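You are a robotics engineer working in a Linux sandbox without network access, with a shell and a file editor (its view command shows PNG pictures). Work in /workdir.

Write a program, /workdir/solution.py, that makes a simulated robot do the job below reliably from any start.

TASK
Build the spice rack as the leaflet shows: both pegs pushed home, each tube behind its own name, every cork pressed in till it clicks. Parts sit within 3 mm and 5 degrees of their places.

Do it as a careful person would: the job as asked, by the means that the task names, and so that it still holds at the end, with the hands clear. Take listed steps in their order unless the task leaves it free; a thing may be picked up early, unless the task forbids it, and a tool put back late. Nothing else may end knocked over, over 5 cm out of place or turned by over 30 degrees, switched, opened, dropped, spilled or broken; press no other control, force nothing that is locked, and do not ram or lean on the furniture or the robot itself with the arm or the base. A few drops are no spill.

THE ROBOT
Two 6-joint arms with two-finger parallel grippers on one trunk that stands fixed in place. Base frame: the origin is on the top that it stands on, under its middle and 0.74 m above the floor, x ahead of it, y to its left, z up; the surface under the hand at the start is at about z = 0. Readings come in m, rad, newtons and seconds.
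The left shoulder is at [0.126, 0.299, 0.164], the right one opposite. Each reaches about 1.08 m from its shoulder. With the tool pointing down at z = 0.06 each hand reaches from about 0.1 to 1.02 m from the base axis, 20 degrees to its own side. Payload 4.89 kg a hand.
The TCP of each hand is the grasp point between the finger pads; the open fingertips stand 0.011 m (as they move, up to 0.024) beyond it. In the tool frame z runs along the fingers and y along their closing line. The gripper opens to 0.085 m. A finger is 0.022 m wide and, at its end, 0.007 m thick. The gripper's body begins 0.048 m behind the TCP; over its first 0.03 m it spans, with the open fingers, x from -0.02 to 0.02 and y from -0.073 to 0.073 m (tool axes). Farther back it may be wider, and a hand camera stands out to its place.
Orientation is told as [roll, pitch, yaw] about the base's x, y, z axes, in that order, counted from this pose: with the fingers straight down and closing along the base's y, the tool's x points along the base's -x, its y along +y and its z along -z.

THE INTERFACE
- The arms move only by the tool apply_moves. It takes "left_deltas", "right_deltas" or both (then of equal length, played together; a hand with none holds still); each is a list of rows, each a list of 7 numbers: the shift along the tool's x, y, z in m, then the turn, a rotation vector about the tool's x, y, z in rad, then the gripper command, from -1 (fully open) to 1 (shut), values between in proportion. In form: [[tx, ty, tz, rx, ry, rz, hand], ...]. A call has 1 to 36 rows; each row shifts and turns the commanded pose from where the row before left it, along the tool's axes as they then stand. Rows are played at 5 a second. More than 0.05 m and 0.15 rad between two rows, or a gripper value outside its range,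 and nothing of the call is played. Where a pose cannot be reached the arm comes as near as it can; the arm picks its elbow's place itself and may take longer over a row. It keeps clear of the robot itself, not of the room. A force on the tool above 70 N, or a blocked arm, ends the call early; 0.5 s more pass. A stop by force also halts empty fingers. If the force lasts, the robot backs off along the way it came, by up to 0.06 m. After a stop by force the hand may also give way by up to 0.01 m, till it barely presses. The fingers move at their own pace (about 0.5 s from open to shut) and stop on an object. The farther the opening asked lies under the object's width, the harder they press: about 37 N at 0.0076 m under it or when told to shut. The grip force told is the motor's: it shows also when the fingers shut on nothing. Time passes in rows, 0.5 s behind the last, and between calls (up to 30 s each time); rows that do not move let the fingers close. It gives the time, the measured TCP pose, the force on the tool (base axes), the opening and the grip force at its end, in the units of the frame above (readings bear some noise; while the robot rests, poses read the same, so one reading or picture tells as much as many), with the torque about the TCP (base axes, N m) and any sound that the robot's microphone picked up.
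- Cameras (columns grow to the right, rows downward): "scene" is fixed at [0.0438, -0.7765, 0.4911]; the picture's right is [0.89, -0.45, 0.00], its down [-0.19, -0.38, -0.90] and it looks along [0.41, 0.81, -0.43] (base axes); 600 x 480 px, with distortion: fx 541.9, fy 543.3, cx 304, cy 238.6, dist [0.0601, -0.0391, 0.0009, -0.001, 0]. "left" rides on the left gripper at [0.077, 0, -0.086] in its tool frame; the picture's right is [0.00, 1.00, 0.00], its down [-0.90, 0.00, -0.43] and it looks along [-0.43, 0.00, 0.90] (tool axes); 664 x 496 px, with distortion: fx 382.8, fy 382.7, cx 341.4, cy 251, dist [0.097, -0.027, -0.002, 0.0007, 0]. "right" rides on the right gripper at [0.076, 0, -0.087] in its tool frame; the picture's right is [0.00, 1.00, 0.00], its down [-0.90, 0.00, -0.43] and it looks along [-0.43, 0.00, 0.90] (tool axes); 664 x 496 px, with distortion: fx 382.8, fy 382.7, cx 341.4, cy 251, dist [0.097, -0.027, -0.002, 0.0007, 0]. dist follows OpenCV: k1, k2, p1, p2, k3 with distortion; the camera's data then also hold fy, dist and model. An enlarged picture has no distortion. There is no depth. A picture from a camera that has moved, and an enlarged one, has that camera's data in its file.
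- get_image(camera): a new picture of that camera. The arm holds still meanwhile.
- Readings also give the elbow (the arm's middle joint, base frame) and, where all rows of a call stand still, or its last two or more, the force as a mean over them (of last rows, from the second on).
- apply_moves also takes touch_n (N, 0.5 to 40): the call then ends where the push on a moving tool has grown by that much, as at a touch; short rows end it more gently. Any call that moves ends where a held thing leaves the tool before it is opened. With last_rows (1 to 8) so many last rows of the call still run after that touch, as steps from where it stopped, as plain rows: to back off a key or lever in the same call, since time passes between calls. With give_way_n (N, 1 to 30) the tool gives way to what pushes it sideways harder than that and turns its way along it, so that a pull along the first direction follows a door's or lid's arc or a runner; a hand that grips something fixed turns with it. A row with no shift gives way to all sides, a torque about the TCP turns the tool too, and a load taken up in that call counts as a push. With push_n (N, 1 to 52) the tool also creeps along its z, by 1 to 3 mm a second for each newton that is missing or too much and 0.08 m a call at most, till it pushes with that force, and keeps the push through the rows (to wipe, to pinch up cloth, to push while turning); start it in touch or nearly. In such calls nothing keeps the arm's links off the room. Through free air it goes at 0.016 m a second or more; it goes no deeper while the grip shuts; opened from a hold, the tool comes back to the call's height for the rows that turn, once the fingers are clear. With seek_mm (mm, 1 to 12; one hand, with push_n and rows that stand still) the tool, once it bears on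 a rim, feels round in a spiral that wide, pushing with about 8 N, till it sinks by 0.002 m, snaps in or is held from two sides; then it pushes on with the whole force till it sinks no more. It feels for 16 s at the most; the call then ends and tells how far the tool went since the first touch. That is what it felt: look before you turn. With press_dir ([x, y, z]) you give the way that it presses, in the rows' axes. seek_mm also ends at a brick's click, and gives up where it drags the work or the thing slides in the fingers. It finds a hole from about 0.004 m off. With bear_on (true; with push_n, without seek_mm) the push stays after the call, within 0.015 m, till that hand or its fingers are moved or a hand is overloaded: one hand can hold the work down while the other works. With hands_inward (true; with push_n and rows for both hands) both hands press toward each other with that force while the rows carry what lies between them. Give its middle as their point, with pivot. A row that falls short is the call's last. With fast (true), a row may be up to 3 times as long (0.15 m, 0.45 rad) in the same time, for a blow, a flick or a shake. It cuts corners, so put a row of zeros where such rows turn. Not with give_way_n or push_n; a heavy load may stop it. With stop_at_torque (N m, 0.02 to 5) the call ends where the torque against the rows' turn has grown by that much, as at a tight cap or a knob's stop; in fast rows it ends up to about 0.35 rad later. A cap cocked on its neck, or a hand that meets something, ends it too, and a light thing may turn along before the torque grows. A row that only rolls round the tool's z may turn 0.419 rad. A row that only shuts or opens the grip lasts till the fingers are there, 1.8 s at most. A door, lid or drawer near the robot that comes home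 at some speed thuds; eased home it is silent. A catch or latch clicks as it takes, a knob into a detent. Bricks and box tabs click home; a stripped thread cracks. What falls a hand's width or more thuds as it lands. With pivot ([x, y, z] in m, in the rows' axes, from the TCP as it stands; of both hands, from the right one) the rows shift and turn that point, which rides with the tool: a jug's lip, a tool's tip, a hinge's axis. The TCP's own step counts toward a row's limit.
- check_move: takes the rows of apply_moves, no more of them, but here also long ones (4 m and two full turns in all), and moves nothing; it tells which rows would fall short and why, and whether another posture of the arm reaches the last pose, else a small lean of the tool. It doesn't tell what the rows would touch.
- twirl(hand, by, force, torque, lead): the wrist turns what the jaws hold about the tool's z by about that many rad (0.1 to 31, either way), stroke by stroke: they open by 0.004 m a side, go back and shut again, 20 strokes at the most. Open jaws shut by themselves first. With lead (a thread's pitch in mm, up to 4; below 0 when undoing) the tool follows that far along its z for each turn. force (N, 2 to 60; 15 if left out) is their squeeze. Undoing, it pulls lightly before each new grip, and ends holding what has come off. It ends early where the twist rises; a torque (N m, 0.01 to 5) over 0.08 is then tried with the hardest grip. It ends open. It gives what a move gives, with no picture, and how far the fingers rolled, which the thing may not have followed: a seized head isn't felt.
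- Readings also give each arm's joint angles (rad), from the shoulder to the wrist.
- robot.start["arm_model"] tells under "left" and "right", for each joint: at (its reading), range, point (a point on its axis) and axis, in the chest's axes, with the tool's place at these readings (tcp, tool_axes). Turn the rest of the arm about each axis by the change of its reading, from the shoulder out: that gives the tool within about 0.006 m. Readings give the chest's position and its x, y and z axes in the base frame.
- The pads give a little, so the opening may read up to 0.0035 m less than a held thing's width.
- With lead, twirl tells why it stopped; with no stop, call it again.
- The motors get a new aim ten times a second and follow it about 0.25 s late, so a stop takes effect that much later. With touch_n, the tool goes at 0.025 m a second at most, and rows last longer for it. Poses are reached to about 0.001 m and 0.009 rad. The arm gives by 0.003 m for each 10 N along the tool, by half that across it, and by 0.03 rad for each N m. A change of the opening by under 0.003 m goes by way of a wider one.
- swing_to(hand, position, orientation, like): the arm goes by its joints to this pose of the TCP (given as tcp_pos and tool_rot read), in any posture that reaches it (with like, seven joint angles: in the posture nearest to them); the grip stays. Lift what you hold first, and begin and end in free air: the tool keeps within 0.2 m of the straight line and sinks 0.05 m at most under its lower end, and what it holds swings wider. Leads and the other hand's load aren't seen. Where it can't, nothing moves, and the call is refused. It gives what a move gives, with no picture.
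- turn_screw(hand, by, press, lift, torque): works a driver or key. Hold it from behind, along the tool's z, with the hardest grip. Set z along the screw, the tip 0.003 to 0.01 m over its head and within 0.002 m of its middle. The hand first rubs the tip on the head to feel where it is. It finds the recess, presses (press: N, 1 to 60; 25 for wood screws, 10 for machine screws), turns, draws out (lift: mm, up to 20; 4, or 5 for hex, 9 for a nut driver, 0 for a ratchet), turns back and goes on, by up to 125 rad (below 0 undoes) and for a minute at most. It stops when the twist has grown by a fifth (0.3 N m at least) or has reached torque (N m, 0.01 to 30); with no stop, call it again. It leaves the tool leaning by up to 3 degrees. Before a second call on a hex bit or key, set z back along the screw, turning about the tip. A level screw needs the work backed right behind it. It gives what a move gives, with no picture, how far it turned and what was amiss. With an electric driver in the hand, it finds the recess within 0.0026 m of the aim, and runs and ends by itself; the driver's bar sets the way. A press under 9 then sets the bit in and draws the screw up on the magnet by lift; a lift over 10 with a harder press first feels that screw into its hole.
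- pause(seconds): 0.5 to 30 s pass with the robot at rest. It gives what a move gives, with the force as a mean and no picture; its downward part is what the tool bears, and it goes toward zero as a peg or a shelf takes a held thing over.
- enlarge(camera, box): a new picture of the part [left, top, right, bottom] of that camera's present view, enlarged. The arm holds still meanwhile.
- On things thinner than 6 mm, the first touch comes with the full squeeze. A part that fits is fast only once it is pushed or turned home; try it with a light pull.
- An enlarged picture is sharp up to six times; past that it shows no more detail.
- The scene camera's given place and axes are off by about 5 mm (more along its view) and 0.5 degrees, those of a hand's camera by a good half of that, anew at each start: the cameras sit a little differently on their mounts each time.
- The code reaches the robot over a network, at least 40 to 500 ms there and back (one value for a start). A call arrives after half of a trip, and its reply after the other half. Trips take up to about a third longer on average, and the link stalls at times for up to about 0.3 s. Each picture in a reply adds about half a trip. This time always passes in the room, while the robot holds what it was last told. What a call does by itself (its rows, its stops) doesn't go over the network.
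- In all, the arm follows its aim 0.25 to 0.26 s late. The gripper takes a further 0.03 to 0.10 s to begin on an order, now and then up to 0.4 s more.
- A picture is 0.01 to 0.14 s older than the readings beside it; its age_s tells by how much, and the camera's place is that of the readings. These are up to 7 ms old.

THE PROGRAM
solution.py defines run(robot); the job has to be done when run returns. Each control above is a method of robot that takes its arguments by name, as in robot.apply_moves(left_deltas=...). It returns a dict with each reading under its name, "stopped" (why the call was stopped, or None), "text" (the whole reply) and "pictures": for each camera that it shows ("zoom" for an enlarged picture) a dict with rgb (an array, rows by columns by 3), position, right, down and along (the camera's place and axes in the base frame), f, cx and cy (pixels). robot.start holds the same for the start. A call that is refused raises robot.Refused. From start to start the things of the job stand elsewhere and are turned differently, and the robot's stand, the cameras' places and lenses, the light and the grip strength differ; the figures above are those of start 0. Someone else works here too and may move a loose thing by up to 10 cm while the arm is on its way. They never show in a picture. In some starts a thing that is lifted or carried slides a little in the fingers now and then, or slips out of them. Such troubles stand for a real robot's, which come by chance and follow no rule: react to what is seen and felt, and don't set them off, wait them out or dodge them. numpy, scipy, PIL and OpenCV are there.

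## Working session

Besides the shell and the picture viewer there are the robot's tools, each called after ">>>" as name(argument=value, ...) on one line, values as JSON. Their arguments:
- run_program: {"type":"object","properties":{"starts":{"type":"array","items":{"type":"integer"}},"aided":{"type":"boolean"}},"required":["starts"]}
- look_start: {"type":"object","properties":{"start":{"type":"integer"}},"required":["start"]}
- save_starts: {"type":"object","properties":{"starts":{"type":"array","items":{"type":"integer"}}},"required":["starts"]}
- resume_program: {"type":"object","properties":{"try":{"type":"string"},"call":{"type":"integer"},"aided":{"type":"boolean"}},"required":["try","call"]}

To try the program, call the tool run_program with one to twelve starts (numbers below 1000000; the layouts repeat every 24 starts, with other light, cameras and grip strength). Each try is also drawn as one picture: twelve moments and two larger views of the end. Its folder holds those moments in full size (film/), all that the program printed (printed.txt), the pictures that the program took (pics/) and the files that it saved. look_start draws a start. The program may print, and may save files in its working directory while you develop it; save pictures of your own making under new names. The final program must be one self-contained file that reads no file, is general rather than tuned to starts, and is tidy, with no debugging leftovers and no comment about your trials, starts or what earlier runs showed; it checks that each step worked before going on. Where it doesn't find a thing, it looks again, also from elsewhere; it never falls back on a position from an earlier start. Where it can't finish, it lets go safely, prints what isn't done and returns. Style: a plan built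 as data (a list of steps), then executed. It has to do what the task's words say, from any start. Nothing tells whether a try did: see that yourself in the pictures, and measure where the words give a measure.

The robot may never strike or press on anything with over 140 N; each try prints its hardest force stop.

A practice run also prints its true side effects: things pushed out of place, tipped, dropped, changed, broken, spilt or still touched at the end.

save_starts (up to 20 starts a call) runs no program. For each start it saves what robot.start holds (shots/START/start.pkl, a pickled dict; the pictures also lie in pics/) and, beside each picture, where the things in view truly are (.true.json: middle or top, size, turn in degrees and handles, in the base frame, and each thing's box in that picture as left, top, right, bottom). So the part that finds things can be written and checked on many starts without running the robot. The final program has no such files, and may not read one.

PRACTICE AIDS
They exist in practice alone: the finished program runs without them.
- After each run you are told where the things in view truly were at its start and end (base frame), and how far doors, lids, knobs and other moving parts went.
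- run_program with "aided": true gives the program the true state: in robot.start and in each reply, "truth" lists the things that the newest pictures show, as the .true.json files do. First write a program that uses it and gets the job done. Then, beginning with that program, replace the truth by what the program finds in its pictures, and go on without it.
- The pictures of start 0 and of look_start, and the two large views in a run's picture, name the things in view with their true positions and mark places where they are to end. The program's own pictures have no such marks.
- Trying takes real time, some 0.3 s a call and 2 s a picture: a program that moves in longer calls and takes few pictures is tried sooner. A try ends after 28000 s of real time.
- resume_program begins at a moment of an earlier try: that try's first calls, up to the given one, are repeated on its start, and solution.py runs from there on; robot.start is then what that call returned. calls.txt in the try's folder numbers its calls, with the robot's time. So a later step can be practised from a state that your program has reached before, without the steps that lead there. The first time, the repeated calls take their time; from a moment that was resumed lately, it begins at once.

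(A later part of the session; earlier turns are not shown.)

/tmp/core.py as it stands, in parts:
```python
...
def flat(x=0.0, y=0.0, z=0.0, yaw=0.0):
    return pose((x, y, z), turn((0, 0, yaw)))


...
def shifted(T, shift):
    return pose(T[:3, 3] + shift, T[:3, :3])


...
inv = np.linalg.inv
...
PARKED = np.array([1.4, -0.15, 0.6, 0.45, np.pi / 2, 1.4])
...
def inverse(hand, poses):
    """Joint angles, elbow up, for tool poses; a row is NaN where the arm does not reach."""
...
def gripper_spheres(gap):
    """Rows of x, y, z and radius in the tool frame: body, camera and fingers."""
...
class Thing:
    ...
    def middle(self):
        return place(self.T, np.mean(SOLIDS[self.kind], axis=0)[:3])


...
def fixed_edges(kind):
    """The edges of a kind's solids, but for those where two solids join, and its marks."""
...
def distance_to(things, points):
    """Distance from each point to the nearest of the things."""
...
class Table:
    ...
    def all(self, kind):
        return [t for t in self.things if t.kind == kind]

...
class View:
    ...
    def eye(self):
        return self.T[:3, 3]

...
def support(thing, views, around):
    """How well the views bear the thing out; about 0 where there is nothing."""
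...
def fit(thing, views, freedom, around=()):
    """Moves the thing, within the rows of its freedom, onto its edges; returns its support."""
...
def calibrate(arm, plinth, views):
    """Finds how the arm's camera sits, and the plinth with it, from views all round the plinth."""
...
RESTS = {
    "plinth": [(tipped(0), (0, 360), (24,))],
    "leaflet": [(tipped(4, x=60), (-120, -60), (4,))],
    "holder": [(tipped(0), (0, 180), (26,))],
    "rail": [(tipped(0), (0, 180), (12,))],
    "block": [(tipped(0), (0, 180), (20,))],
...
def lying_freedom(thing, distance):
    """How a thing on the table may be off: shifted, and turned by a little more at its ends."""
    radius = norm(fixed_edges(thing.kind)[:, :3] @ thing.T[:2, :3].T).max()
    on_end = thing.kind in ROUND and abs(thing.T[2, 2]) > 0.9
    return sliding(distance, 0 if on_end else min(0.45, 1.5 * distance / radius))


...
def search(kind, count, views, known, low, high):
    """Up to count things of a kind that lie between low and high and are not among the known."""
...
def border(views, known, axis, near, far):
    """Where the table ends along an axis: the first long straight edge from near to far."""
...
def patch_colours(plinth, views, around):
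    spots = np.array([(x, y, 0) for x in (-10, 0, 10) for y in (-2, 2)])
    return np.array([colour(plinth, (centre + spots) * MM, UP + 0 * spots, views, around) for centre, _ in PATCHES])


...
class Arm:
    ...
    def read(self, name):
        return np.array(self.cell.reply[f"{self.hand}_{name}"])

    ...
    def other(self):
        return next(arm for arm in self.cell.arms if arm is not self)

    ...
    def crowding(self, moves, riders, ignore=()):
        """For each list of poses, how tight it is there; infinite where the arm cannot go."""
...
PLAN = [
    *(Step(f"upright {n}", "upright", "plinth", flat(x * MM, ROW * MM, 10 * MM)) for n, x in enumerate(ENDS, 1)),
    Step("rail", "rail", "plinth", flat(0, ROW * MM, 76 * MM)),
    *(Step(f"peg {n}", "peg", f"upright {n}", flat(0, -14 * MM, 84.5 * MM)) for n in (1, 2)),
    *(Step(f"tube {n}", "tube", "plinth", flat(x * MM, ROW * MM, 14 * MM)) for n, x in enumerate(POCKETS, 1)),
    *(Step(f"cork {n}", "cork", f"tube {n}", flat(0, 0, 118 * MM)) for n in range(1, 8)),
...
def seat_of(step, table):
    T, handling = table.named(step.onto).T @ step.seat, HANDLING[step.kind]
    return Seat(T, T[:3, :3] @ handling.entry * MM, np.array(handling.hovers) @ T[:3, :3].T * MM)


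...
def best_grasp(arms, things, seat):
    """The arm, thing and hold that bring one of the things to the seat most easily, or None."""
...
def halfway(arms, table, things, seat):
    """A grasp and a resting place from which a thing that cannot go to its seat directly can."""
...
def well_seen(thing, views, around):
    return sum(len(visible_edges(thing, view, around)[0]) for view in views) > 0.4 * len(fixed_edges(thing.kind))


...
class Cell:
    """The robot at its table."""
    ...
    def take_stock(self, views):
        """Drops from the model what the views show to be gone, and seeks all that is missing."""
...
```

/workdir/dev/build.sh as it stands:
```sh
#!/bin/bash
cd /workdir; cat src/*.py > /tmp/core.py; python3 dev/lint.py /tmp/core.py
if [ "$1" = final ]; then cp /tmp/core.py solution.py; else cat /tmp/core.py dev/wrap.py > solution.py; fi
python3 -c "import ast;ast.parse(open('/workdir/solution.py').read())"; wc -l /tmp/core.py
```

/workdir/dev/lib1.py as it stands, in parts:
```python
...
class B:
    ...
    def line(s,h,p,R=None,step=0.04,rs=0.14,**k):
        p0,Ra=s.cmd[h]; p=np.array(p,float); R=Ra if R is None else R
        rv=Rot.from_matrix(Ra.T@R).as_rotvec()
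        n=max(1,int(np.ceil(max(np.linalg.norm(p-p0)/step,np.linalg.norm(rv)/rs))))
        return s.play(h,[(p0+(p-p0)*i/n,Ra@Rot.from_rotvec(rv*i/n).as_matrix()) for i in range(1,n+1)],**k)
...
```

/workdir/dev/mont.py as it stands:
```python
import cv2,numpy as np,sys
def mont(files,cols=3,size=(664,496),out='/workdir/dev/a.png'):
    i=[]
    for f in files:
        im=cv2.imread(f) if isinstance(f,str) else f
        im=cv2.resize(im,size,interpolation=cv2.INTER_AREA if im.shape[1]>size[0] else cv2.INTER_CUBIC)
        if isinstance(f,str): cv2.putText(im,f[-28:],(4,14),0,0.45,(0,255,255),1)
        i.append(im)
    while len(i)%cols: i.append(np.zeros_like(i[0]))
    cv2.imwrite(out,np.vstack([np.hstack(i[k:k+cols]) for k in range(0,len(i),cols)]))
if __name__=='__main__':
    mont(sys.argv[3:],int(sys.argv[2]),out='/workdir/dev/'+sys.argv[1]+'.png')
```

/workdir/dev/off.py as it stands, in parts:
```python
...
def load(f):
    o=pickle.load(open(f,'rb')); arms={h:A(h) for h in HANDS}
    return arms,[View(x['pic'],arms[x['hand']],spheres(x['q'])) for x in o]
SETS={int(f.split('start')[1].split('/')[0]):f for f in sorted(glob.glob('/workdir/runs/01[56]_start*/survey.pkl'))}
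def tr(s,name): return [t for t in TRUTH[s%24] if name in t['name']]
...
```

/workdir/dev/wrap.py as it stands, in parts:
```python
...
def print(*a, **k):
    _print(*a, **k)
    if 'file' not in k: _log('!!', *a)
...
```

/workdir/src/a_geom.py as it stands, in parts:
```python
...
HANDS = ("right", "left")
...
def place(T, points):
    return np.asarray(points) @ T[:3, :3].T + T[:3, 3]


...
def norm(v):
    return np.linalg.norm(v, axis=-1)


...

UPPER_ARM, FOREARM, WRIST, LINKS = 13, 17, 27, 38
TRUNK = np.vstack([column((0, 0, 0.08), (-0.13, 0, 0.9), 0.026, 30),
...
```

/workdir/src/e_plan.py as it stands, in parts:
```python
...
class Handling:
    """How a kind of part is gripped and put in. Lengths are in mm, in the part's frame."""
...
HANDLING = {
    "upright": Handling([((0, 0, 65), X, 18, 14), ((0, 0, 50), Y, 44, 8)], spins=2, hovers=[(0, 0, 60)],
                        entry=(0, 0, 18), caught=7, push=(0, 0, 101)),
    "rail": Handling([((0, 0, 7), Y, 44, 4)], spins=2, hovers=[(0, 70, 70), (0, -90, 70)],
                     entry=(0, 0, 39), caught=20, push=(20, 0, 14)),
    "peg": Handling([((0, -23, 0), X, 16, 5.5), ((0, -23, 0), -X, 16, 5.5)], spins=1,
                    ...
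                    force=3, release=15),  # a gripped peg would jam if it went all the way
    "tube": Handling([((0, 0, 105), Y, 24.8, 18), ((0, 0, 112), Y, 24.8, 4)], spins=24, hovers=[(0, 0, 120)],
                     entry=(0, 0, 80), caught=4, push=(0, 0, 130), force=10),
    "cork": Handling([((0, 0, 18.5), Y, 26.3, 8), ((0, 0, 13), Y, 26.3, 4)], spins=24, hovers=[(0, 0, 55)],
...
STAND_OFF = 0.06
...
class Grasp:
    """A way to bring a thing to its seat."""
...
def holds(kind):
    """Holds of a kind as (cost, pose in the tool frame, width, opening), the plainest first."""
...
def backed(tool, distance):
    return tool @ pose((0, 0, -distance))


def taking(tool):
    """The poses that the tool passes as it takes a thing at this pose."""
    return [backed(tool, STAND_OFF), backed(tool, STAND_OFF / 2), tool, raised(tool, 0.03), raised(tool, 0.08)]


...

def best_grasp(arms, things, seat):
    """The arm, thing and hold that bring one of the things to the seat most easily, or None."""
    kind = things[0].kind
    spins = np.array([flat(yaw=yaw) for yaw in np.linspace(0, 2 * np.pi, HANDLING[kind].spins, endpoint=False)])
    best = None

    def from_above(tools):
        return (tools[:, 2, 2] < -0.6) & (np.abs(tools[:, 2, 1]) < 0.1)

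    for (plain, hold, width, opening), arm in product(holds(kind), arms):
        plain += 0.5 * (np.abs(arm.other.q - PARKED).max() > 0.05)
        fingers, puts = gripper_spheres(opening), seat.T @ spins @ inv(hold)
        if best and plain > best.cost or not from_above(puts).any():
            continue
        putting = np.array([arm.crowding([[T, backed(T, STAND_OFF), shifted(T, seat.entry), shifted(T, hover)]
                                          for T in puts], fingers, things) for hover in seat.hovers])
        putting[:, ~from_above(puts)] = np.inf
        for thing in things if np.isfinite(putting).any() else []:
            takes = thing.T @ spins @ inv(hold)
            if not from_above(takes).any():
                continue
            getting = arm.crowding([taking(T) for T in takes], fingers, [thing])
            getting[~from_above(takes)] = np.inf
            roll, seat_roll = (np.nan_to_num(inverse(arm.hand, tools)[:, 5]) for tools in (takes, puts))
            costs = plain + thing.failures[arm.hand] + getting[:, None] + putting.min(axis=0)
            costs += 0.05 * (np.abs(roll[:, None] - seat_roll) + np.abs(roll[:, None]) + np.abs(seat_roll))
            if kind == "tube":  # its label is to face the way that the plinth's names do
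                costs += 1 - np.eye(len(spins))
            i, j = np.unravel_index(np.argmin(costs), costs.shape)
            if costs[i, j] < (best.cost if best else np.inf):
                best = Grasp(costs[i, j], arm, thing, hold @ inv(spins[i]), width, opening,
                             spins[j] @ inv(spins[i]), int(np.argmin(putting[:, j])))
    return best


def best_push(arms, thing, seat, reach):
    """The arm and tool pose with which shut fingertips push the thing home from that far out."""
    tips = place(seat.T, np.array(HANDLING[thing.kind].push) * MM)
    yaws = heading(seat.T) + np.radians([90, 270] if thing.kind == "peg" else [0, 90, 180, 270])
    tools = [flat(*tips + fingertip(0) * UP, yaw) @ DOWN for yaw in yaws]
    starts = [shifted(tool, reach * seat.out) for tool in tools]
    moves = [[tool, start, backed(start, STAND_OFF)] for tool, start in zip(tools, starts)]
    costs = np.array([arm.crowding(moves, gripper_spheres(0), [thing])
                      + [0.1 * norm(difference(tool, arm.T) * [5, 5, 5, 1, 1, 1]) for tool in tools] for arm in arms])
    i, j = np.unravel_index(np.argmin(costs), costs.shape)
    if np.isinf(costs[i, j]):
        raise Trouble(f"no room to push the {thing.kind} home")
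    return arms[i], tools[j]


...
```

```bash
cd /workdir && sed -i 's/^UPPER_ARM, FOREARM, WRIST, LINKS = 13, 17, 27, 38/UPPER_ARM, WRIST = 13, 27  # where, among the spheres, the one ends and the other begins/' src/a_geom.py && cat > dev/t_survey.py <<'E'
exec(open('/workdir/dev/off.py').read())
for f in ('d_arm','e_plan','f_cell'): exec(compile(open(f'/workdir/src/{f}.py').read(),f,'exec'))
M=pickle.load(open('dev/mounts.pkl','rb'))
NAME={'plinth':'plinth','rail':'rail','upright':'upright','peg':'peg','cork':'stopper','tube':'tube'}
N=['red pepper','oregano','turmeric','cajun','garlic','cayenne','curry']
class R: start={}
for s in ([int(a) for a in sys.argv[1:]] or SETS):
    arms,V=load(SETS[s]); t0=time.time(); c=Cell(R()); tb=c.table
    own={arms[h]:[v for v in V if v.arm is arms[h]] for h in HANDS}
    found=[(support(p,vs[:4],[]),p) for a,vs in own.items() for p in search('plinth',1,vs[:4],[],tb.low,tb.high)]
    plinth=max(found,key=lambda p:p[0])[1]
    ok=[calibrate(a,plinth,[v for v in vs if well_seen(plinth,[v],[])]) for a,vs in own.items()]
    dm=max(np.abs((arms[h].mount-M[s][h])*[1,1,1,.3,.3,.3]).max() for h in HANDS)*1e3
    plinth.name,plinth.built='plinth',True
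    tb.things=[plinth]+search('leaflet',1,V,[plinth],tb.low,tb.high)
    tb.high=np.array([border(V,tb.things,0,.66,.9) or tb.high[0],border(V,tb.things,1,.52,.9) or tb.high[1]]); tb.low[1]=border(V,tb.things,1,-.44,-.8) or tb.low[1]
    c.colours=patch_colours(plinth,V,tb.things); c.take_stock(V); K=tb.things
    err={}
    for k,n in NAME.items():
        e=[min([norm((t.middle if k!='upright' else place(t.T,[0,0,.0505]))[:2]-u['centre'][:2] if k!='peg' else t.T[:2,3]-u['centre'][:2]) for t in K if t.kind==k]+[9]) for u in tr(s,n)]
        err[k]=(sum(t.kind==k for t in K),round(max(e)*1e3,1))
    names=all(t.name=='tube %d'%(1+N.index(min(tr(s,'tube'),key=lambda u:norm(t.T[:2,3]-u['centre'][:2]))['name'][:-5])) for t in tb.all('tube'))
    marg=[]
    for t in tb.all('cork'):
        o=[x for x in K if x is not t]; alt=[]
        for rest,yaws in ((RESTS['cork'][0][0],[0]),(RESTS['cork'][1][0],[0])):
            T=rest.copy(); T[:2,3]=t.middle[:2]; x=Thing('cork',T); alt.append(fit(x,V,lying_freedom(x,.004),o))
        marg.append((round(t.T[2,2]),round(alt[0],2),round(alt[1],2)))
    print(s,'%.0fs'%(time.time()-t0),ok,'dm%.1f'%dm,'names',names,' '.join(f'{k}:{a}/{e}' for k,(a,e) in err.items()),[m[0] for m in marg],'min up %.2f min diff %.2f'%(min(m[1] for m in marg),min(m[1]-m[2] for m in marg)),flush=True)
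    pickle.dump(dict(things=[(t.kind,t.T) for t in K],low=tb.low,high=tb.high),open(f'/tmp/found{s}.pkl','wb'))
E
(python3 dev/t_survey.py 0 1 3 4 5 7 8 9 12 13 > /tmp/s1.txt 2>&1 &) ; python3 dev/t_survey.py 15 17 18 20 21 22 26 34 35 2>&1 | tail -20; sleep 45; tail -20 /tmp/s1.txt
```

```text
15 27s [True, True] dm0.0 names True plinth:1/0.8 rail:1/0.5 upright:2/0.6 peg:2/0.8 cork:7/1.0 tube:7/0.8 [1, 1, 1, 1, 1, 1, 1] min up 0.80 min diff 0.25
17 24s [True, True] dm0.0 names True plinth:1/1.6 rail:1/1.7 upright:2/0.6 peg:2/1.7 cork:7/1.1 tube:7/2.1 [1, 1, 1, 1, 1, 1, 1] min up 0.78 min diff 0.23
18 25s [True, True] dm0.0 names True plinth:1/0.8 rail:1/1.5 upright:2/0.8 peg:2/2.0 cork:7/1.4 tube:7/1.8 [1, 1, 1, 1, 1, 1, 1] min up 0.76 min diff 0.26
20 25s [True, True] dm0.1 names True plinth:1/0.8 rail:1/1.2 upright:2/0.7 peg:2/1.3 cork:7/2.1 tube:7/1.8 [1, 1, 1, 1, 1, 1, 1] min up 0.67 min diff 0.19
21 33s [True, True] dm0.0 names True plinth:1/0.9 rail:1/0.6 upright:2/0.6 peg:2/1.2 cork:7/0.8 tube:7/1.4 [1, 1, 1, 1, 1, 1, 1] min up 0.75 min diff 0.24
22 31s [True, True] dm0.0 names True plinth:1/0.9 rail:1/0.8 upright:2/0.9 peg:2/1.0 cork:7/1.2 tube:7/1.4 [1, 1, 1, 1, 1, 1, 1] min up 0.79 min diff 0.19
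26 29s [True, True] dm0.3 names True plinth:1/0.8 rail:1/1.0 upright:2/1.0 peg:2/1.1 cork:7/1.4 tube:7/1.7 [1, 1, 1, 1, 1, 1, 1] min up 0.72 min diff 0.24
34 29s [True, True] dm0.0 names True plinth:1/1.1 rail:1/0.8 upright:2/0.6 peg:2/1.6 cork:7/1.5 tube:7/2.5 [1, 1, 1, 1, 1, 1, 1] min up 0.70 min diff 0.18
35 27s [True, True] dm0.0 names True plinth:1/0.6 rail:1/0.6 upright:2/1.2 peg:2/1.4 cork:7/2.3 tube:7/1.4 [1, 1, 1, 1, 1, 1, 1] min up 0.65 min diff 0.19
0 26s [True, True] dm0.0 names True plinth:1/0.5 rail:1/0.7 upright:2/0.9 peg:2/0.5 cork:7/1.0 tube:7/1.4 [1, 1, 1, 1, 1, 1, 1] min up 0.75 min diff 0.16
1 25s [True, True] dm0.0 names True plinth:1/1.7 rail:1/1.6 upright:2/1.5 peg:2/0.8 cork:7/1.5 tube:7/1.8 [1, 1, 1, 1, 1, 1, 1] min up 0.73 min diff 0.20
3 27s [True, True] dm0.0 names True plinth:1/1.4 rail:1/1.6 upright:2/1.2 peg:2/1.4 cork:7/1.3 tube:7/2.2 [1, 1, 1, 1, 1, 1, 1] min up 0.76 min diff 0.25
4 27s [True, True] dm0.0 names True plinth:1/0.9 rail:1/0.9 upright:2/1.4 peg:2/1.1 cork:7/1.1 tube:7/0.9 [1, 1, 1, 1, 1, 1, 1] min up 0.70 min diff 0.23
5 34s [True, True] dm0.0 names True plinth:1/0.9 rail:1/1.1 upright:2/1.5 peg:2/0.8 cork:7/0.7 tube:7/2.0 [1, 1, 1, 1, 1, 1, 1] min up 0.71 min diff 0.16
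7 32s [True, True] dm0.1 names True plinth:1/1.3 rail:1/0.7 upright:2/1.1 peg:2/2.1 cork:7/1.0 tube:7/1.4 [1, 1, 1, 1, 1, 1, 1] min up 0.78 min diff 0.25
8 30s [True, True] dm0.0 names True plinth:1/0.8 rail:1/0.5 upright:2/0.4 peg:2/0.9 cork:7/0.9 tube:7/1.7 [1, 1, 1, 1, 1, 1, 1] min up 0.78 min diff 0.24
9 28s [True, True] dm0.3 names True plinth:1/0.8 rail:1/1.8 upright:2/1.7 peg:2/1.7 cork:7/1.4 tube:7/1.9 [1, 1, 1, 1, 1, 1, 1] min up 0.75 min diff 0.27
12 29s [True, True] dm0.0 names True plinth:1/0.7 rail:1/1.2 upright:2/1.2 peg:2/0.7 cork:7/1.3 tube:7/1.6 [1, 1, 1, 1, 1, 1, 1] min up 0.71 min diff 0.19
13 27s [True, True] dm0.1 names True plinth:1/1.3 rail:1/0.9 upright:2/1.2 peg:2/1.6 cork:7/1.2 tube:7/1.9 [1, 1, 1, 1, 1, 1, 1] min up 0.75 min diff 0.16
```

```bash
cd /workdir && cp /tmp/t6.py dev/t_plan.py && (python3 dev/t_plan.py 0 1 3 4 5 7 8 9 12 13 > /tmp/s1.txt 2>&1 &) ; python3 dev/t_plan.py 15 17 18 20 21 22 26 34 35 2>&1 | tail -20; sleep 20; tail -20 /tmp/s1.txt
```

```text
15 7s uL0.0 uL0.2 rL0.3 pR1.1 pR1.5/8 tL0.8 tL0.3 tL0.3 tL0.3 tL0.3 tL0.3 tL0.2 cL0.2 cL0.3 cL0.3 cL0.3 cL0.3 cL0.3 cL1.3/8
17 7s uR0.1 uL1.0vv rL0.3 pR1.1 pR0.6 tR0.4 tL0.7 tL0.2 tL0.2 tL0.2 tL0.2 tL0.2 cL0.2 cL0.2 cL0.3 cL0.2 cL0.3 cL0.7 cR1.9/15
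18 9s uL0.1 uR0.7 rR0.3 pR0.8 pL1.2 tL0.4 tL0.3 tL0.3 tL0.3 tL0.8/8 tR0.9v tR0.7 cR0.2 cR0.2 cR0.2 cR0.3 cR1.3/8 cL1.4/8 cL2.9/15
20 9s uL0.2 uR1.3/8 rR0.2 pR0.5 pR0.6 tR0.5 tL0.8 tL0.3 tL0.9/8 tL0.9/8 tR0.9v tR0.6 cR0.2 cR0.2 cR0.2 cR0.2 cR0.3 cR1.4/8 cR3.7/30
21 11s uR0.1 (stage uR3.3/135 [ 0.24 -0.1   0.02]) uL4.6/45v rL0.3 pR1.1 pR1.3/8 tL0.8 tL0.2 tL0.3 tL0.3 tL0.3 tL0.3 tL0.2 cL0.2 cL0.3 cL0.2 cL0.3 cL0.4 cL1.1 cL1.9/15
22 6s uR0.1 uR0.2 rR0.3 pR0.8 pR0.9 tL0.8 tL0.2 tL0.3 tL0.3 tL0.3 tL0.3 tL0.2 cL0.2 cL0.2 cL0.2 cL0.2 cL0.2 cL0.3 cL0.4
26 7s uR0.1 uR0.3 rR0.3 pR0.6 pR0.7 tR0.2 tR0.7/8 tR0.7/8 tL0.7 tL0.2 tL0.2 tL0.2 cL0.2 cL0.2 cL0.2 cR0.7 cR0.2 cR0.3 cL2.0/15
34 7s uL0.1 uL0.2 rL0.3 pL0.7 pL0.7 tL0.3 tL0.2 tL0.3 tL0.3 tL0.3 tL0.3 tL0.2 cL0.2 cL0.2 cL0.2 cL0.2 cR0.7 cR0.3 cL2.3/8
35 7s uL0.0 uR1.9/8 rR0.3 pR0.6 pR0.9 tR0.3 tL0.7 tL0.2 tL0.2 tL0.2 tL0.2 tL0.2 cL0.2 cL0.2 cL0.2 cL0.3 cR0.7 cR1.0/8 cL1.5v
0 7s uR0.1 uR0.2 rR0.4 pR0.6 pR0.6 tL0.8 tL0.3 tL0.3 tL0.3 tL0.3 tL0.3 tL0.2 cL0.2 cL0.3 cL0.3 cL0.3 cL0.4 cL1.5/8 cL1.7
1 8s uR0.1 uR0.3 rR0.2 pR0.6 pR0.6 tL0.7 tL0.2 tL0.2 tL0.2 tL0.2 tL0.2 tL0.2 cL0.2 cL0.3 cL0.2 cL0.2 cL0.2 cL0.3 cL3.3/30
3 6s uL0.1 uL0.2 rL0.3 pR1.1 pR0.8 tL0.8 tL0.3 tL0.3 tL0.3 tL0.3 tL0.3 tL0.3 cL0.2 cL0.3 cL0.2 cL0.2 cL0.2 cL0.3 cL0.7
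4 7s uR0.1 uL0.9 rL0.3 pL0.7 pL0.7 tL0.2 tL0.2 tL0.2 tL0.2 tL0.2 tL0.2 tL0.2 cL0.2 cL0.2 cL0.2 cL0.2 cL0.2 cL1.0/8 cL2.8/8
5 6s uL0.1 uR0.6 rR0.3 pR0.7 pR0.8 tL0.8 tL0.2 tL0.4 tL0.3 tL0.3 tL0.3 tL0.2 cL0.2 cL0.3 cL0.3 cL0.3 cL0.3 cR0.7 cR0.5
7 6s uL0.1 uL0.2 rL0.3 pR1.2 pR0.9 tL0.8 tL0.3 tL0.3 tL0.3 tL0.3 tL0.3 tL0.3 cL0.2 cL0.3 cL0.2 cL0.3 cL0.4 cL0.7 cL1.0
8 6s uL0.1 uL0.2 rL0.3 pR1.1 pR0.7 tL0.8 tL0.2 tL0.3 tL0.2 tL0.3 tL0.2 tL0.2 cL0.2 cL0.2 cL0.3 cL0.3 cL0.3 cL0.3 cL0.6
9 6s uL0.2v uL1.3/8 rL0.3 pL0.8 pL0.9 tL0.4 tL0.3 tL0.4 tL0.3 tL0.3 tL0.3 tL0.2 cL0.2 cL0.2 cL0.2 cL0.2 cL0.2 cL0.3 cL0.4
12 6s uL0.0 uL0.1 rR0.8 pR0.6 pR0.8 tR0.2 tL0.7 tL0.2 tL0.2 tL0.2 tL0.2 tL0.2 cL0.2 cL0.3 cL0.4 cR0.7 cR0.3 cR0.4 cR1.6/15
13 8s uR0.1 uR1.6/15 rR0.4 pR0.5 pR1.3/8 tL0.7v tL0.2 tL0.1 tL0.2 tL0.7/8 tL0.8/8 tL1.4/15v cL0.2 cL0.2 cL0.2 cL0.2 cR0.8 cR0.4 cR1.4/8
```

```bash
cd /workdir && cat > dev/t_drop.py <<'E'
exec(open('/workdir/dev/t_plan.py').read().split('def sim')[0])
import sys
def test(s,kind,ri,n=4):
    F=pickle.load(open(f'/tmp/found{s}.pkl','rb')); c=C(); tb=c.table; tb.things=[Thing(*t) for t in F['things']]; tb.low,tb.high=F['low'],F['high']
    tb.things[0].name='plinth'; rng=np.random.default_rng(s)
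    for st in PLAN:
        L=[t for t in tb.all(st.kind) if not t.built]
        if st.kind==kind and st.name[-1] in '24r': break
        L[0].T=seat_of(st,tb).T; L[0].built=True; L[0].name=st.name
        
    th=L[0]; seat=seat_of(st,tb)
    for k in range(n):
        while True:
            th.T=flat(*rng.uniform((.15,-.35),(.65,.5)),0,rng.uniform(0,6.28))@RESTS[kind][ri][0]
            if distance_to([t for t in tb.things if t is not th],place(th.T,fixed_edges(kind)[:,:3])).min()>.02: break
        t0=time.time(); out=''; T0=th.T
        try:
            for hop in range(3):
                g=best_grasp(c.arms,[th],seat)
                if g: out+=f' {g.arm.hand[0]}{g.cost:.1f}/{np.degrees(np.arccos(np.clip(-g.hold[2,2],-1,1))):.0f} ok'; break
                g,rp=halfway(c.arms,tb,[th],seat); out+=f' stage {g.arm.hand[0]}{g.cost:.1f}/{np.degrees(np.arccos(np.clip(-g.hold[2,2],-1,1))):.0f} z{rp.T[2,2]:.0f}'; th.T=rp.T@g.spin
        except Trouble as e: out+=' NONE'
        print(s,kind,ri,T0[:2,3],'%.0fs'%(time.time()-t0),out,flush=True)
for a in sys.argv[1:]:
    s,k,r=a.split(':'); test(int(s),k,int(r))
E
(python3 dev/t_drop.py 0:cork:1 0:cork:2 3:cork:1 > /tmp/s1.txt 2>&1 &) ; timeout 500 python3 dev/t_drop.py 0:tube:1 0:tube:0 3:upright:1 3:upright:2 2>&1 | tail -30; sleep 5; tail -20 /tmp/s1.txt
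```

```text
0 tube 1 [0.16 0.34] 39s  stage r4.1/90 z0 r5.0/45 ok
0 tube 1 [0.62 0.34] 224s  NONE
0 tube 1 [ 0.58 -0.32] 3s  l5.4/45 ok
0 tube 1 [0.24 0.38] 230s  NONE
0 tube 0 [0.16 0.34] 2s  r2.1/15 ok
0 tube 0 [0.45 0.27] 0s  l0.2/0 ok
0 tube 0 [ 0.58 -0.32] 0s  r0.2/0 ok
0 tube 0 [0.24 0.38] 1s  r1.2/0 ok
3 upright 1 [ 0.19 -0.15] 0s  l3.5/45 ok
3 upright 1 [ 0.5 -0.1] 0s  r3.4/45 ok
0 cork 1 [0.16 0.34] 55s  stage r5.1/135 z0 r3.5/45 ok
0 cork 1 [0.45 0.27] 47s  stage r4.1/135 z0 r3.5/45 ok
0 cork 1 [0.62 0.34] 54s  stage l4.2/135 z0 r3.4/45 ok
0 cork 1 [ 0.58 -0.32] 47s  stage r4.1/135 z0 r3.5/45 ok
0 cork 2 [0.16 0.34] 3s  l7.9/45 ok
0 cork 2 [0.45 0.27] 1s  l3.6/45 ok
0 cork 2 [0.62 0.34] 296s  NONE
0 cork 2 [ 0.58 -0.32] 1s  l3.5/45 ok
```

```bash
cd /workdir && python3 - <<'E'
p='src/e_plan.py'; s=open(p).read()
a=s.index('def best_grasp'); b=s.index('def best_push')
s=s[:a]+'''def from_above(tools):
    """Which tool poses point well down, with the fingers closing along a level line."""
    return (tools[..., 2, 2] < -0.6) & (np.abs(tools[..., 2, 1]) < 0.1)


def best_grasp(arms, things, seat):
    """The arm, thing and hold that bring one of the things to the seat most easily, or None."""
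    kind = things[0].kind
    spins = np.array([flat(yaw=yaw) for yaw in np.linspace(0, 2 * np.pi, HANDLING[kind].spins, endpoint=False)])
    best = None
    for (plain, hold, width, opening), arm in product(holds(kind), arms):
        plain += 0.5 * (np.abs(arm.other.q - PARKED).max() > 0.05)
        puts = seat.T @ spins @ inv(hold)
        takes = {thing: thing.T @ spins @ inv(hold) for thing in things}
        takes = {thing: tools for thing, tools in takes.items() if from_above(tools).any()}
        if best and plain > best.cost or not takes or not from_above(puts).any():
            continue
        fingers, good = gripper_spheres(opening), from_above(puts)
        putting = np.full((len(seat.hovers), len(spins)), np.inf)
        for costs, hover in zip(putting, seat.hovers):
            costs[good] = arm.crowding([[T, backed(T, STAND_OFF), shifted(T, seat.entry), shifted(T, hover)]
                                        for T in puts[good]], fingers, things)
        for thing, tools in takes.items() if np.isfinite(putting).any() else []:
            getting, good = np.full(len(spins), np.inf), from_above(tools)
            getting[good] = arm.crowding([taking(T) for T in tools[good]], fingers, [thing])
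            roll, seat_roll = (np.nan_to_num(inverse(arm.hand, poses)[:, 5]) for poses in (tools, puts))
            costs = plain + thing.failures[arm.hand] + getting[:, None] + putting.min(axis=0)
            costs += 0.05 * (np.abs(roll[:, None] - seat_roll) + np.abs(roll[:, None]) + np.abs(seat_roll))
            if kind == "tube":  # its label is to face the way that the plinth's names do
                costs += 1 - np.eye(len(spins))
            i, j = np.unravel_index(np.argmin(costs), costs.shape)
            if costs[i, j] < (best.cost if best else np.inf):
                best = Grasp(costs[i, j], arm, thing, hold @ inv(spins[i]), width, opening,
                             spins[j] @ inv(spins[i]), int(np.argmin(putting[:, j])))
    return best


'''+s[b:]
s=s.replace('''    "tube": Handling([((0, 0, 105), Y, 24.8, 18), ((0, 0, 112), Y, 24.8, 4)], spins=24, hovers=[(0, 0, 120)],
                     entry=(0, 0, 80), caught=4, push=(0, 0, 130), force=10),''','''    "tube": Handling([((0, 0, 105), Y, 24.8, 18), ((0, 0, 112), Y, 24.8, 4), ((0, 0, 60), Y, 24.8, 4)], spins=24,
                     hovers=[(0, 0, 120)], entry=(0, 0, 80), caught=4, push=(0, 0, 130), force=10),''')
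open(p,'w').write(s)
E
(python3 dev/t_drop.py 0:cork:1 0:cork:2 3:cork:1 > /tmp/s1.txt 2>&1 &) ; timeout 500 python3 dev/t_drop.py 0:tube:1 3:tube:1 3:upright:1 3:upright:2 2>&1 | tail -30; sleep 5; tail -20 /tmp/s1.txt
```

```text
0 tube 1 [0.16 0.34] 5s  stage l5.2/45 z1 l0.2/0 ok
0 tube 1 [0.62 0.34] 131s  NONE
0 tube 1 [ 0.58 -0.32] 1s  l5.4/45 ok
0 tube 1 [0.24 0.38] 26s  stage r6.2/135 z0 r5.0/45 ok
3 tube 1 [ 0.19 -0.15] 4s  stage l4.9/45 z1 l0.2/0 ok
3 tube 1 [ 0.64 -0.1 ] 115s  NONE
3 tube 1 [0.6  0.15] 81s  NONE
3 tube 1 [0.49 0.35] 16s  stage l4.0/90 z0 r5.0/45 ok
3 upright 1 [ 0.19 -0.15] 0s  l3.5/45 ok
3 upright 1 [ 0.5 -0.1] 0s  r3.4/45 ok
3 upright 1 [ 0.64 -0.1 ] 14s  NONE
3 upright 1 [0.6  0.15] 13s  NONE
3 upright 2 [ 0.21 -0.02] 2s  stage r4.5/90 z0 l5.1/45 ok
3 upright 2 [ 0.63 -0.11] 0s  r5.2/45 ok
3 upright 2 [ 0.64 -0.1 ] 13s  NONE
3 upright 2 [ 0.54 -0.32] 0s  r5.2/45 ok
0 cork 1 [0.16 0.34] 14s  stage r5.1/135 z0 r3.5/45 ok
0 cork 1 [0.45 0.27] 7s  stage r4.1/135 z0 r3.5/45 ok
0 cork 1 [0.62 0.34] 10s  stage l4.2/135 z0 r3.4/45 ok
0 cork 1 [ 0.58 -0.32] 6s  stage r4.1/135 z0 r3.5/45 ok
0 cork 2 [0.16 0.34] 2s  l7.9/45 ok
0 cork 2 [0.45 0.27] 0s  l3.6/45 ok
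0 cork 2 [0.62 0.34] 121s  NONE
0 cork 2 [ 0.58 -0.32] 0s  l3.5/45 ok
3 cork 1 [ 0.19 -0.15] 6s  stage r4.3/135 z0 r3.5/45 ok
3 cork 1 [ 0.21 -0.02] 6s  stage r4.3/135 z0 r3.5/45 ok
3 co3 cork 1 [ 0.63 -0.11] 310s  NONE
rk 1 [ 0.5 -0.1] 7s  stage r4.1/135 z0 r3.5/45 ok
```

```bash
cd /workdir && dev/build.sh
```

```text
long lines [546]
1574 /tmp/core.py
```

>>> run_program(starts=[121,141,126,134,136,139])

```text
start 121: the program ran to its end; ended at 945 s after 562 calls; force stops 0; side effects: none; picture: runs/024_start121/film.png
truly, at the start (base frame, m): slate plinth middle [0.235, 0.108, 0.012], turned -94.0 degrees; oak upright middle [0.452, -0.376, 0.051], turned -153.0 degrees; walnut peg middle [0.444, 0.216, 0.008], turned -164.0 degrees; oak upright middle [0.267, -0.299, 0.051], turned -23.0 degrees; walnut peg middle [0.446, 0.028, 0.008], turned -100.0 degrees; oak rail middle [0.361, 0.111, 0.007], turned -87.0 degrees; red pepper tube middle [0.408, 0.388, 0.073], turned -55.0 degrees; oregano tube middle [0.44, 0.443, 0.073], turned -55.0 degrees; turmeric tube middle [0.377, 0.433, 0.073], turned -55.0 degrees; cajun tube middle [0.41, 0.488, 0.073], turned -55.0 degrees; garlic tube middle [0.347, 0.477, 0.073], turned -55.0 degrees; cayenne tube middle [0.439, 0.344, 0.073], turned -55.0 degrees; curry tube middle [0.471, 0.399, 0.073], turned -55.0 degrees; cork stopper middle [0.099, -0.245, 0.013], turned 154.0 degrees; cork stopper middle [0.539, -0.18, 0.013], turned -65.0 degrees; cork stopper middle [0.188, -0.219, 0.013], turned -59.0 degrees
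truly, at the end (base frame, m): slate plinth middle [0.235, 0.108, 0.012], turned -94.0 degrees; oak upright middle [0.234, -0.05, 0.061], turned -94.0 degrees; walnut peg middle [0.243, 0.267, 0.094], turned -95.0 degrees; oak upright middle [0.258, 0.265, 0.061], turned 86.0 degrees; walnut peg middle [0.22, -0.048, 0.094], turned -95.0 degrees; oak rail middle [0.246, 0.108, 0.083], turned -94.0 degrees; red pepper tube middle [0.254, 0.228, 0.079], turned -94.0 degrees; oregano tube middle [0.253, 0.188, 0.079], turned -98.0 degrees; turmeric tube middle [0.248, 0.148, 0.079], turned -96.0 degrees; cajun tube middle [0.245, 0.107, 0.079], turned -94.0 degrees; garlic tube middle [0.243, 0.068, 0.079], turned -91.0 degrees; cayenne tube middle [0.239, 0.028, 0.079], turned -95.0 degrees; curry tube middle [0.238, -0.013, 0.079], turned -94.0 degrees; cork stopper middle [0.243, 0.068, 0.145], turned -177.0 degrees; cork stopper middle [0.238, -0.013, 0.145], turned 98.0 degrees; cork stopper middle [0.245, 0.107, 0.145], turned -39.0 degrees
upright 1: stopped 14 mm short of its seat
peg 1: stopped 26 mm short of its seat
peg 2: the fingers did not shut on the peg
cork 1: the cork slipped out of the fingers
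The rack is built.
real 2004s cpu 66s calls 562 pics 89

start 141: the program ran to its end; ended at 819 s after 489 calls; force stops 0; side effects: none; picture: runs/024_start141/film.png
truly, at the start (base frame, m): slate plinth middle [0.306, 0.108, 0.012], turned -87.0 degrees; oak upright middle [0.475, -0.331, 0.051], turned -98.0 degrees; walnut peg middle [0.473, 0.248, 0.008], turned -143.0 degrees; oak upright middle [0.269, -0.282, 0.022], turned 106.0 degrees; walnut peg middle [0.465, 0.013, 0.008], turned -149.0 degrees; oak rail middle [0.4, 0.085, 0.007], turned -91.0 degrees; red pepper tube middle [0.407, 0.374, 0.073], turned -90.0 degrees; oregano tube middle [0.465, 0.401, 0.073], turned -90.0 degrees; turmeric tube middle [0.407, 0.428, 0.073], turned -90.0 degrees; cajun tube middle [0.464, 0.455, 0.073], turned -90.0 degrees; garlic tube middle [0.406, 0.482, 0.073], turned -90.0 degrees; cayenne tube middle [0.407, 0.32, 0.073], turned -90.0 degrees; curry tube middle [0.465, 0.347, 0.073], turned -90.0 degrees; cork stopper middle [0.207, 0.124, 0.013], turned -119.0 degrees; cork stopper middle [0.125, -0.125, 0.013], turned 10.0 degrees; cork stopper middle [0.566, -0.184, 0.013], turned -46.0 degrees
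truly, at the end (base frame, m): slate plinth middle [0.306, 0.108, 0.012], turned -87.0 degrees; oak upright middle [0.309, 0.266, 0.061], turned -87.0 degrees; walnut peg middle [0.31, -0.05, 0.094], turned -87.0 degrees; oak upright middle [0.324, -0.049, 0.061], turned -87.0 degrees; walnut peg middle [0.295, 0.266, 0.094], turned -87.0 degrees; oak rail middle [0.317, 0.109, 0.083], turned -87.0 degrees; red pepper tube middle [0.31, 0.229, 0.079], turned -87.0 degrees; oregano tube middle [0.314, 0.189, 0.079], turned -87.0 degrees; turmeric tube middle [0.315, 0.15, 0.079], turned -81.0 degrees; cajun tube middle [0.317, 0.11, 0.079], turned -87.0 degrees; garlic tube middle [0.319, 0.07, 0.079], turned -86.0 degrees; cayenne tube middle [0.32, 0.029, 0.079], turned -87.0 degrees; curry tube middle [0.323, -0.01, 0.079], turned -87.0 degrees; cork stopper middle [0.315, 0.15, 0.145], turned -131.0 degrees; cork stopper middle [0.317, 0.11, 0.145], turned 43.0 degrees; cork stopper middle [0.323, -0.01, 0.145], turned 18.0 degrees
peg 1: stopped 37 mm short of its seat
The rack is built.
real 1769s cpu 54s calls 489 pics 78

start 126: the program ran to its end; ended at 838 s after 461 calls; force stops 0; side effects: none; picture: runs/024_start126/film.png
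truly, at the start (base frame, m): slate plinth middle [0.307, 0.001, 0.012], turned -93.0 degrees; oak upright middle [0.203, -0.051, 0.051], turned 128.0 degrees; walnut peg middle [0.473, 0.175, 0.008], turned -6.0 degrees; oak upright middle [0.325, -0.377, 0.051], turned 2.0 degrees; walnut peg middle [0.485, -0.066, 0.008], turned -88.0 degrees; oak rail middle [0.408, 0.007, 0.007], turned -88.0 degrees; red pepper tube middle [0.357, 0.322, 0.073], turned -75.0 degrees; oregano tube middle [0.405, 0.364, 0.073], turned -75.0 degrees; turmeric tube middle [0.342, 0.374, 0.073], turned -75.0 degrees; cajun tube middle [0.391, 0.416, 0.073], turned -75.0 degrees; garlic tube middle [0.328, 0.426, 0.073], turned -75.0 degrees; cayenne tube middle [0.371, 0.27, 0.073], turned -75.0 degrees; curry tube middle [0.42, 0.312, 0.073], turned -75.0 degrees; cork stopper middle [0.327, -0.213, 0.013], turned -85.0 degrees; cork stopper middle [0.471, -0.181, 0.013], turned -106.0 degrees; cork stopper middle [0.533, -0.435, 0.013], turned -158.0 degrees
truly, at the end (base frame, m): slate plinth middle [0.307, 0.001, 0.012], turned -93.0 degrees; oak upright middle [0.327, 0.158, 0.061], turned 87.0 degrees; walnut peg middle [0.294, -0.157, 0.094], turned -93.0 degrees; oak upright middle [0.308, -0.158, 0.061], turned 87.0 degrees; walnut peg middle [0.313, 0.159, 0.094], turned -93.0 degrees; oak rail middle [0.318, 0.0, 0.083], turned -93.0 degrees; red pepper tube middle [0.324, 0.121, 0.079], turned -93.0 degrees; oregano tube middle [0.322, 0.081, 0.079], turned -94.0 degrees; turmeric tube middle [0.32, 0.04, 0.079], turned -93.0 degrees; cajun tube middle [0.317, 0.0, 0.079], turned -93.0 degrees; garlic tube middle [0.315, -0.04, 0.079], turned -97.0 degrees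; cayenne tube middle [0.312, -0.08, 0.079], turned -93.0 degrees; curry tube middle [0.31, -0.12, 0.079], turned -94.0 degrees; cork stopper middle [0.31, -0.12, 0.145], turned -39.0 degrees; cork stopper middle [0.32, 0.04, 0.145], turned -89.0 degrees; cork stopper middle [0.324, 0.121, 0.145], turned -95.0 degrees
The rack is built.
real 1780s cpu 51s calls 461 pics 75

start 134: the program ran to its end; ended at 890 s after 548 calls; force stops 0; side effects: none; picture: runs/024_start134/film.png
truly, at the start (base frame, m): slate plinth middle [0.298, 0.119, 0.012], turned -88.0 degrees; oak upright middle [0.22, -0.125, 0.051], turned -18.0 degrees; walnut peg middle [0.468, 0.231, 0.008], turned 6.0 degrees; oak upright middle [0.472, -0.026, 0.051], turned -129.0 degrees; walnut peg middle [0.478, 0.066, 0.008], turned -118.0 degrees; oak rail middle [0.395, 0.099, 0.007], turned -87.0 degrees; red pepper tube middle [0.303, 0.432, 0.073], turned -75.0 degrees; oregano tube middle [0.352, 0.472, 0.073], turned -75.0 degrees; turmeric tube middle [0.289, 0.484, 0.073], turned -75.0 degrees; cajun tube middle [0.339, 0.525, 0.073], turned -75.0 degrees; garlic tube middle [0.276, 0.536, 0.073], turned -75.0 degrees; cayenne tube middle [0.317, 0.379, 0.073], turned -75.0 degrees; curry tube middle [0.366, 0.42, 0.073], turned -75.0 degrees; cork stopper middle [0.497, -0.159, 0.013], turned -102.0 degrees; cork stopper middle [0.167, 0.037, 0.013], turned 33.0 degrees; cork stopper middle [0.51, -0.088, 0.013], turned -11.0 degrees
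truly, at the end (base frame, m): slate plinth middle [0.298, 0.119, 0.012], turned -88.0 degrees; oak upright middle [0.314, -0.039, 0.061], turned 92.0 degrees; walnut peg middle [0.299, -0.04, 0.094], turned -89.0 degrees; oak upright middle [0.304, 0.277, 0.061], turned -88.0 degrees; walnut peg middle [0.29, 0.276, 0.094], turned -88.0 degrees; oak rail middle [0.309, 0.119, 0.083], turned -88.0 degrees; red pepper tube middle [0.306, 0.24, 0.079], turned -86.0 degrees; oregano tube middle [0.307, 0.198, 0.079], turned -93.0 degrees; turmeric tube middle [0.307, 0.159, 0.079], turned -89.0 degrees; cajun tube middle [0.308, 0.119, 0.079], turned -88.0 degrees; garlic tube middle [0.309, 0.079, 0.079], turned -89.0 degrees; cayenne tube middle [0.311, 0.038, 0.079], turned -88.0 degrees; curry tube middle [0.313, -0.001, 0.079], turned -88.0 degrees; cork stopper middle [0.522, 0.103, 0.013], turned -51.0 degrees; cork stopper middle [0.167, 0.037, 0.013], turned 33.0 degrees; cork stopper middle [0.307, 0.198, 0.145], turned 20.0 degrees
upright 1: stopped 12 mm short of its seat
upright 1: stopped 12 mm short of its seat
cork 2: the fingers did not shut on the cork
cork 3: the cork slipped out of the fingers
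cork 3: the cork is not where it was
cork 5: the cork is not where it was
cork 5: the cork is not where it was
cork 5: the cork is not where it was
cork 5: the cork is not where it was
cork 5: the cork is not where it was
cork 5: the cork is not where it was
cork 5: the cork is not where it was
Not done: cork 5, cork 6, cork 7
real 1883s cpu 66s calls 548 pics 105

start 136: the program ran to its end; ended at 866 s after 482 calls; force stops 0; side effects: none; picture: runs/024_start136/film.png
truly, at the start (base frame, m): slate plinth middle [0.249, 0.11, 0.012], turned -91.0 degrees; oak upright middle [0.123, -0.291, 0.051], turned 9.0 degrees; walnut peg middle [0.49, 0.245, 0.008], turned 164.0 degrees; oak upright middle [0.537, -0.26, 0.051], turned -104.0 degrees; walnut peg middle [0.484, 0.036, 0.008], turned -97.0 degrees; oak rail middle [0.384, 0.119, 0.007], turned 99.0 degrees; red pepper tube middle [0.381, 0.408, 0.073], turned -98.0 degrees; oregano tube middle [0.442, 0.427, 0.073], turned -98.0 degrees; turmeric tube middle [0.388, 0.462, 0.073], turned -98.0 degrees; cajun tube middle [0.45, 0.481, 0.073], turned -98.0 degrees; garlic tube middle [0.396, 0.515, 0.073], turned -98.0 degrees; cayenne tube middle [0.374, 0.355, 0.073], turned -98.0 degrees; curry tube middle [0.435, 0.374, 0.073], turned -98.0 degrees; cork stopper middle [0.178, -0.152, 0.013], turned 159.0 degrees; cork stopper middle [0.49, -0.035, 0.013], turned 65.0 degrees; cork stopper middle [0.195, -0.259, 0.013], turned -136.0 degrees
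truly, at the end (base frame, m): slate plinth middle [0.249, 0.11, 0.012], turned -91.0 degrees; oak upright middle [0.256, -0.049, 0.061], turned 89.0 degrees; walnut peg middle [0.242, -0.048, 0.094], turned -91.0 degrees; oak upright middle [0.263, 0.267, 0.061], turned -91.0 degrees; walnut peg middle [0.248, 0.268, 0.094], turned -92.0 degrees; oak rail middle [0.259, 0.109, 0.083], turned 89.0 degrees; red pepper tube middle [0.261, 0.23, 0.079], turned -91.0 degrees; oregano tube middle [0.261, 0.189, 0.079], turned -91.0 degrees; turmeric tube middle [0.259, 0.15, 0.079], turned -91.0 degrees; cajun tube middle [0.259, 0.109, 0.079], turned -92.0 degrees; garlic tube middle [0.258, 0.069, 0.079], turned -91.0 degrees; cayenne tube middle [0.257, 0.029, 0.079], turned -92.0 degrees; curry tube middle [0.257, -0.01, 0.079], turned -91.0 degrees; cork stopper middle [0.259, 0.15, 0.145], turned 170.0 degrees; cork stopper middle [0.261, 0.23, 0.145], turned 63.0 degrees; cork stopper middle [0.257, 0.029, 0.145], turned -123.0 degrees
peg 1: stopped 36 mm short of its seat
peg 2: stopped 37 mm short of its seat
The rack is built.
real 1856s cpu 49s calls 482 pics 77

start 139: the program ran to its end; ended at 407 s after 171 calls; force stops 0; side effects: none; picture: runs/024_start139/film.png
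truly, at the start (base frame, m): slate plinth middle [0.305, 0.053, 0.012], turned -91.0 degrees; oak upright middle [0.209, 0.048, 0.051], turned 79.0 degrees; walnut peg middle [0.486, 0.076, 0.008], turned -118.0 degrees; oak upright middle [0.241, -0.19, 0.051], turned -122.0 degrees; walnut peg middle [0.466, -0.028, 0.008], turned -44.0 degrees; oak rail middle [0.398, 0.071, 0.007], turned -90.0 degrees; red pepper tube middle [0.343, 0.365, 0.073], turned -85.0 degrees; oregano tube middle [0.399, 0.397, 0.073], turned -85.0 degrees; turmeric tube middle [0.339, 0.419, 0.073], turned -85.0 degrees; cajun tube middle [0.394, 0.451, 0.073], turned -85.0 degrees; garlic tube middle [0.334, 0.472, 0.073], turned -85.0 degrees; cayenne tube middle [0.348, 0.311, 0.073], turned -85.0 degrees; curry tube middle [0.404, 0.343, 0.073], turned -85.0 degrees; cork stopper middle [0.121, -0.08, 0.013], turned -147.0 degrees; cork stopper middle [0.137, -0.252, 0.013], turned 22.0 degrees; cork stopper middle [0.191, -0.071, 0.013], turned -74.0 degrees
truly, at the end (base frame, m): slate plinth middle [0.305, 0.053, 0.012], turned -91.0 degrees; oak upright middle [0.312, -0.106, 0.061], turned 89.0 degrees; walnut peg middle [0.305, 0.211, 0.094], turned -91.0 degrees; oak upright middle [0.319, 0.21, 0.061], turned -92.0 degrees; walnut peg middle [0.384, 0.01, 0.008], turned -18.0 degrees; oak rail middle [0.316, 0.052, 0.083], turned -91.0 degrees; red pepper tube middle [0.343, 0.365, 0.073], turned -85.0 degrees; oregano tube middle [0.399, 0.397, 0.073], turned -85.0 degrees; turmeric tube middle [0.339, 0.419, 0.073], turned -85.0 degrees; cajun tube middle [0.394, 0.451, 0.073], turned -85.0 degrees; garlic tube middle [0.334, 0.472, 0.073], turned -85.0 degrees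; cayenne tube middle [0.348, 0.311, 0.073], turned -85.0 degrees; curry tube middle [0.404, 0.343, 0.073], turned -85.0 degrees; cork stopper middle [0.121, -0.08, 0.013], turned -147.0 degrees; cork stopper middle [0.137, -0.252, 0.013], turned 22.0 degrees; cork stopper middle [0.191, -0.071, 0.013], turned -74.0 degrees
peg 1: the fingers did not shut on the peg
peg 2: no way to grip the peg and bring it to its seat
peg 2: no way to grip the peg and bring it to its seat
peg 2: no way to grip the peg and bring it to its seat
peg 2: no way to grip the peg and bring it to its seat
peg 2: no way to grip the peg and bring it to its seat
peg 2: no way to grip the peg and bring it to its seat
peg 2: no way to grip the peg and bring it to its seat
Not done: peg 2, tube 1, tube 2, tube 3, tube 4, tube 5, tube 6, tube 7, cork 1, cork 2, cork 3, cork 4, cork 5, cork 6, cork 7
real 802s cpu 144s calls 171 pics 33
```

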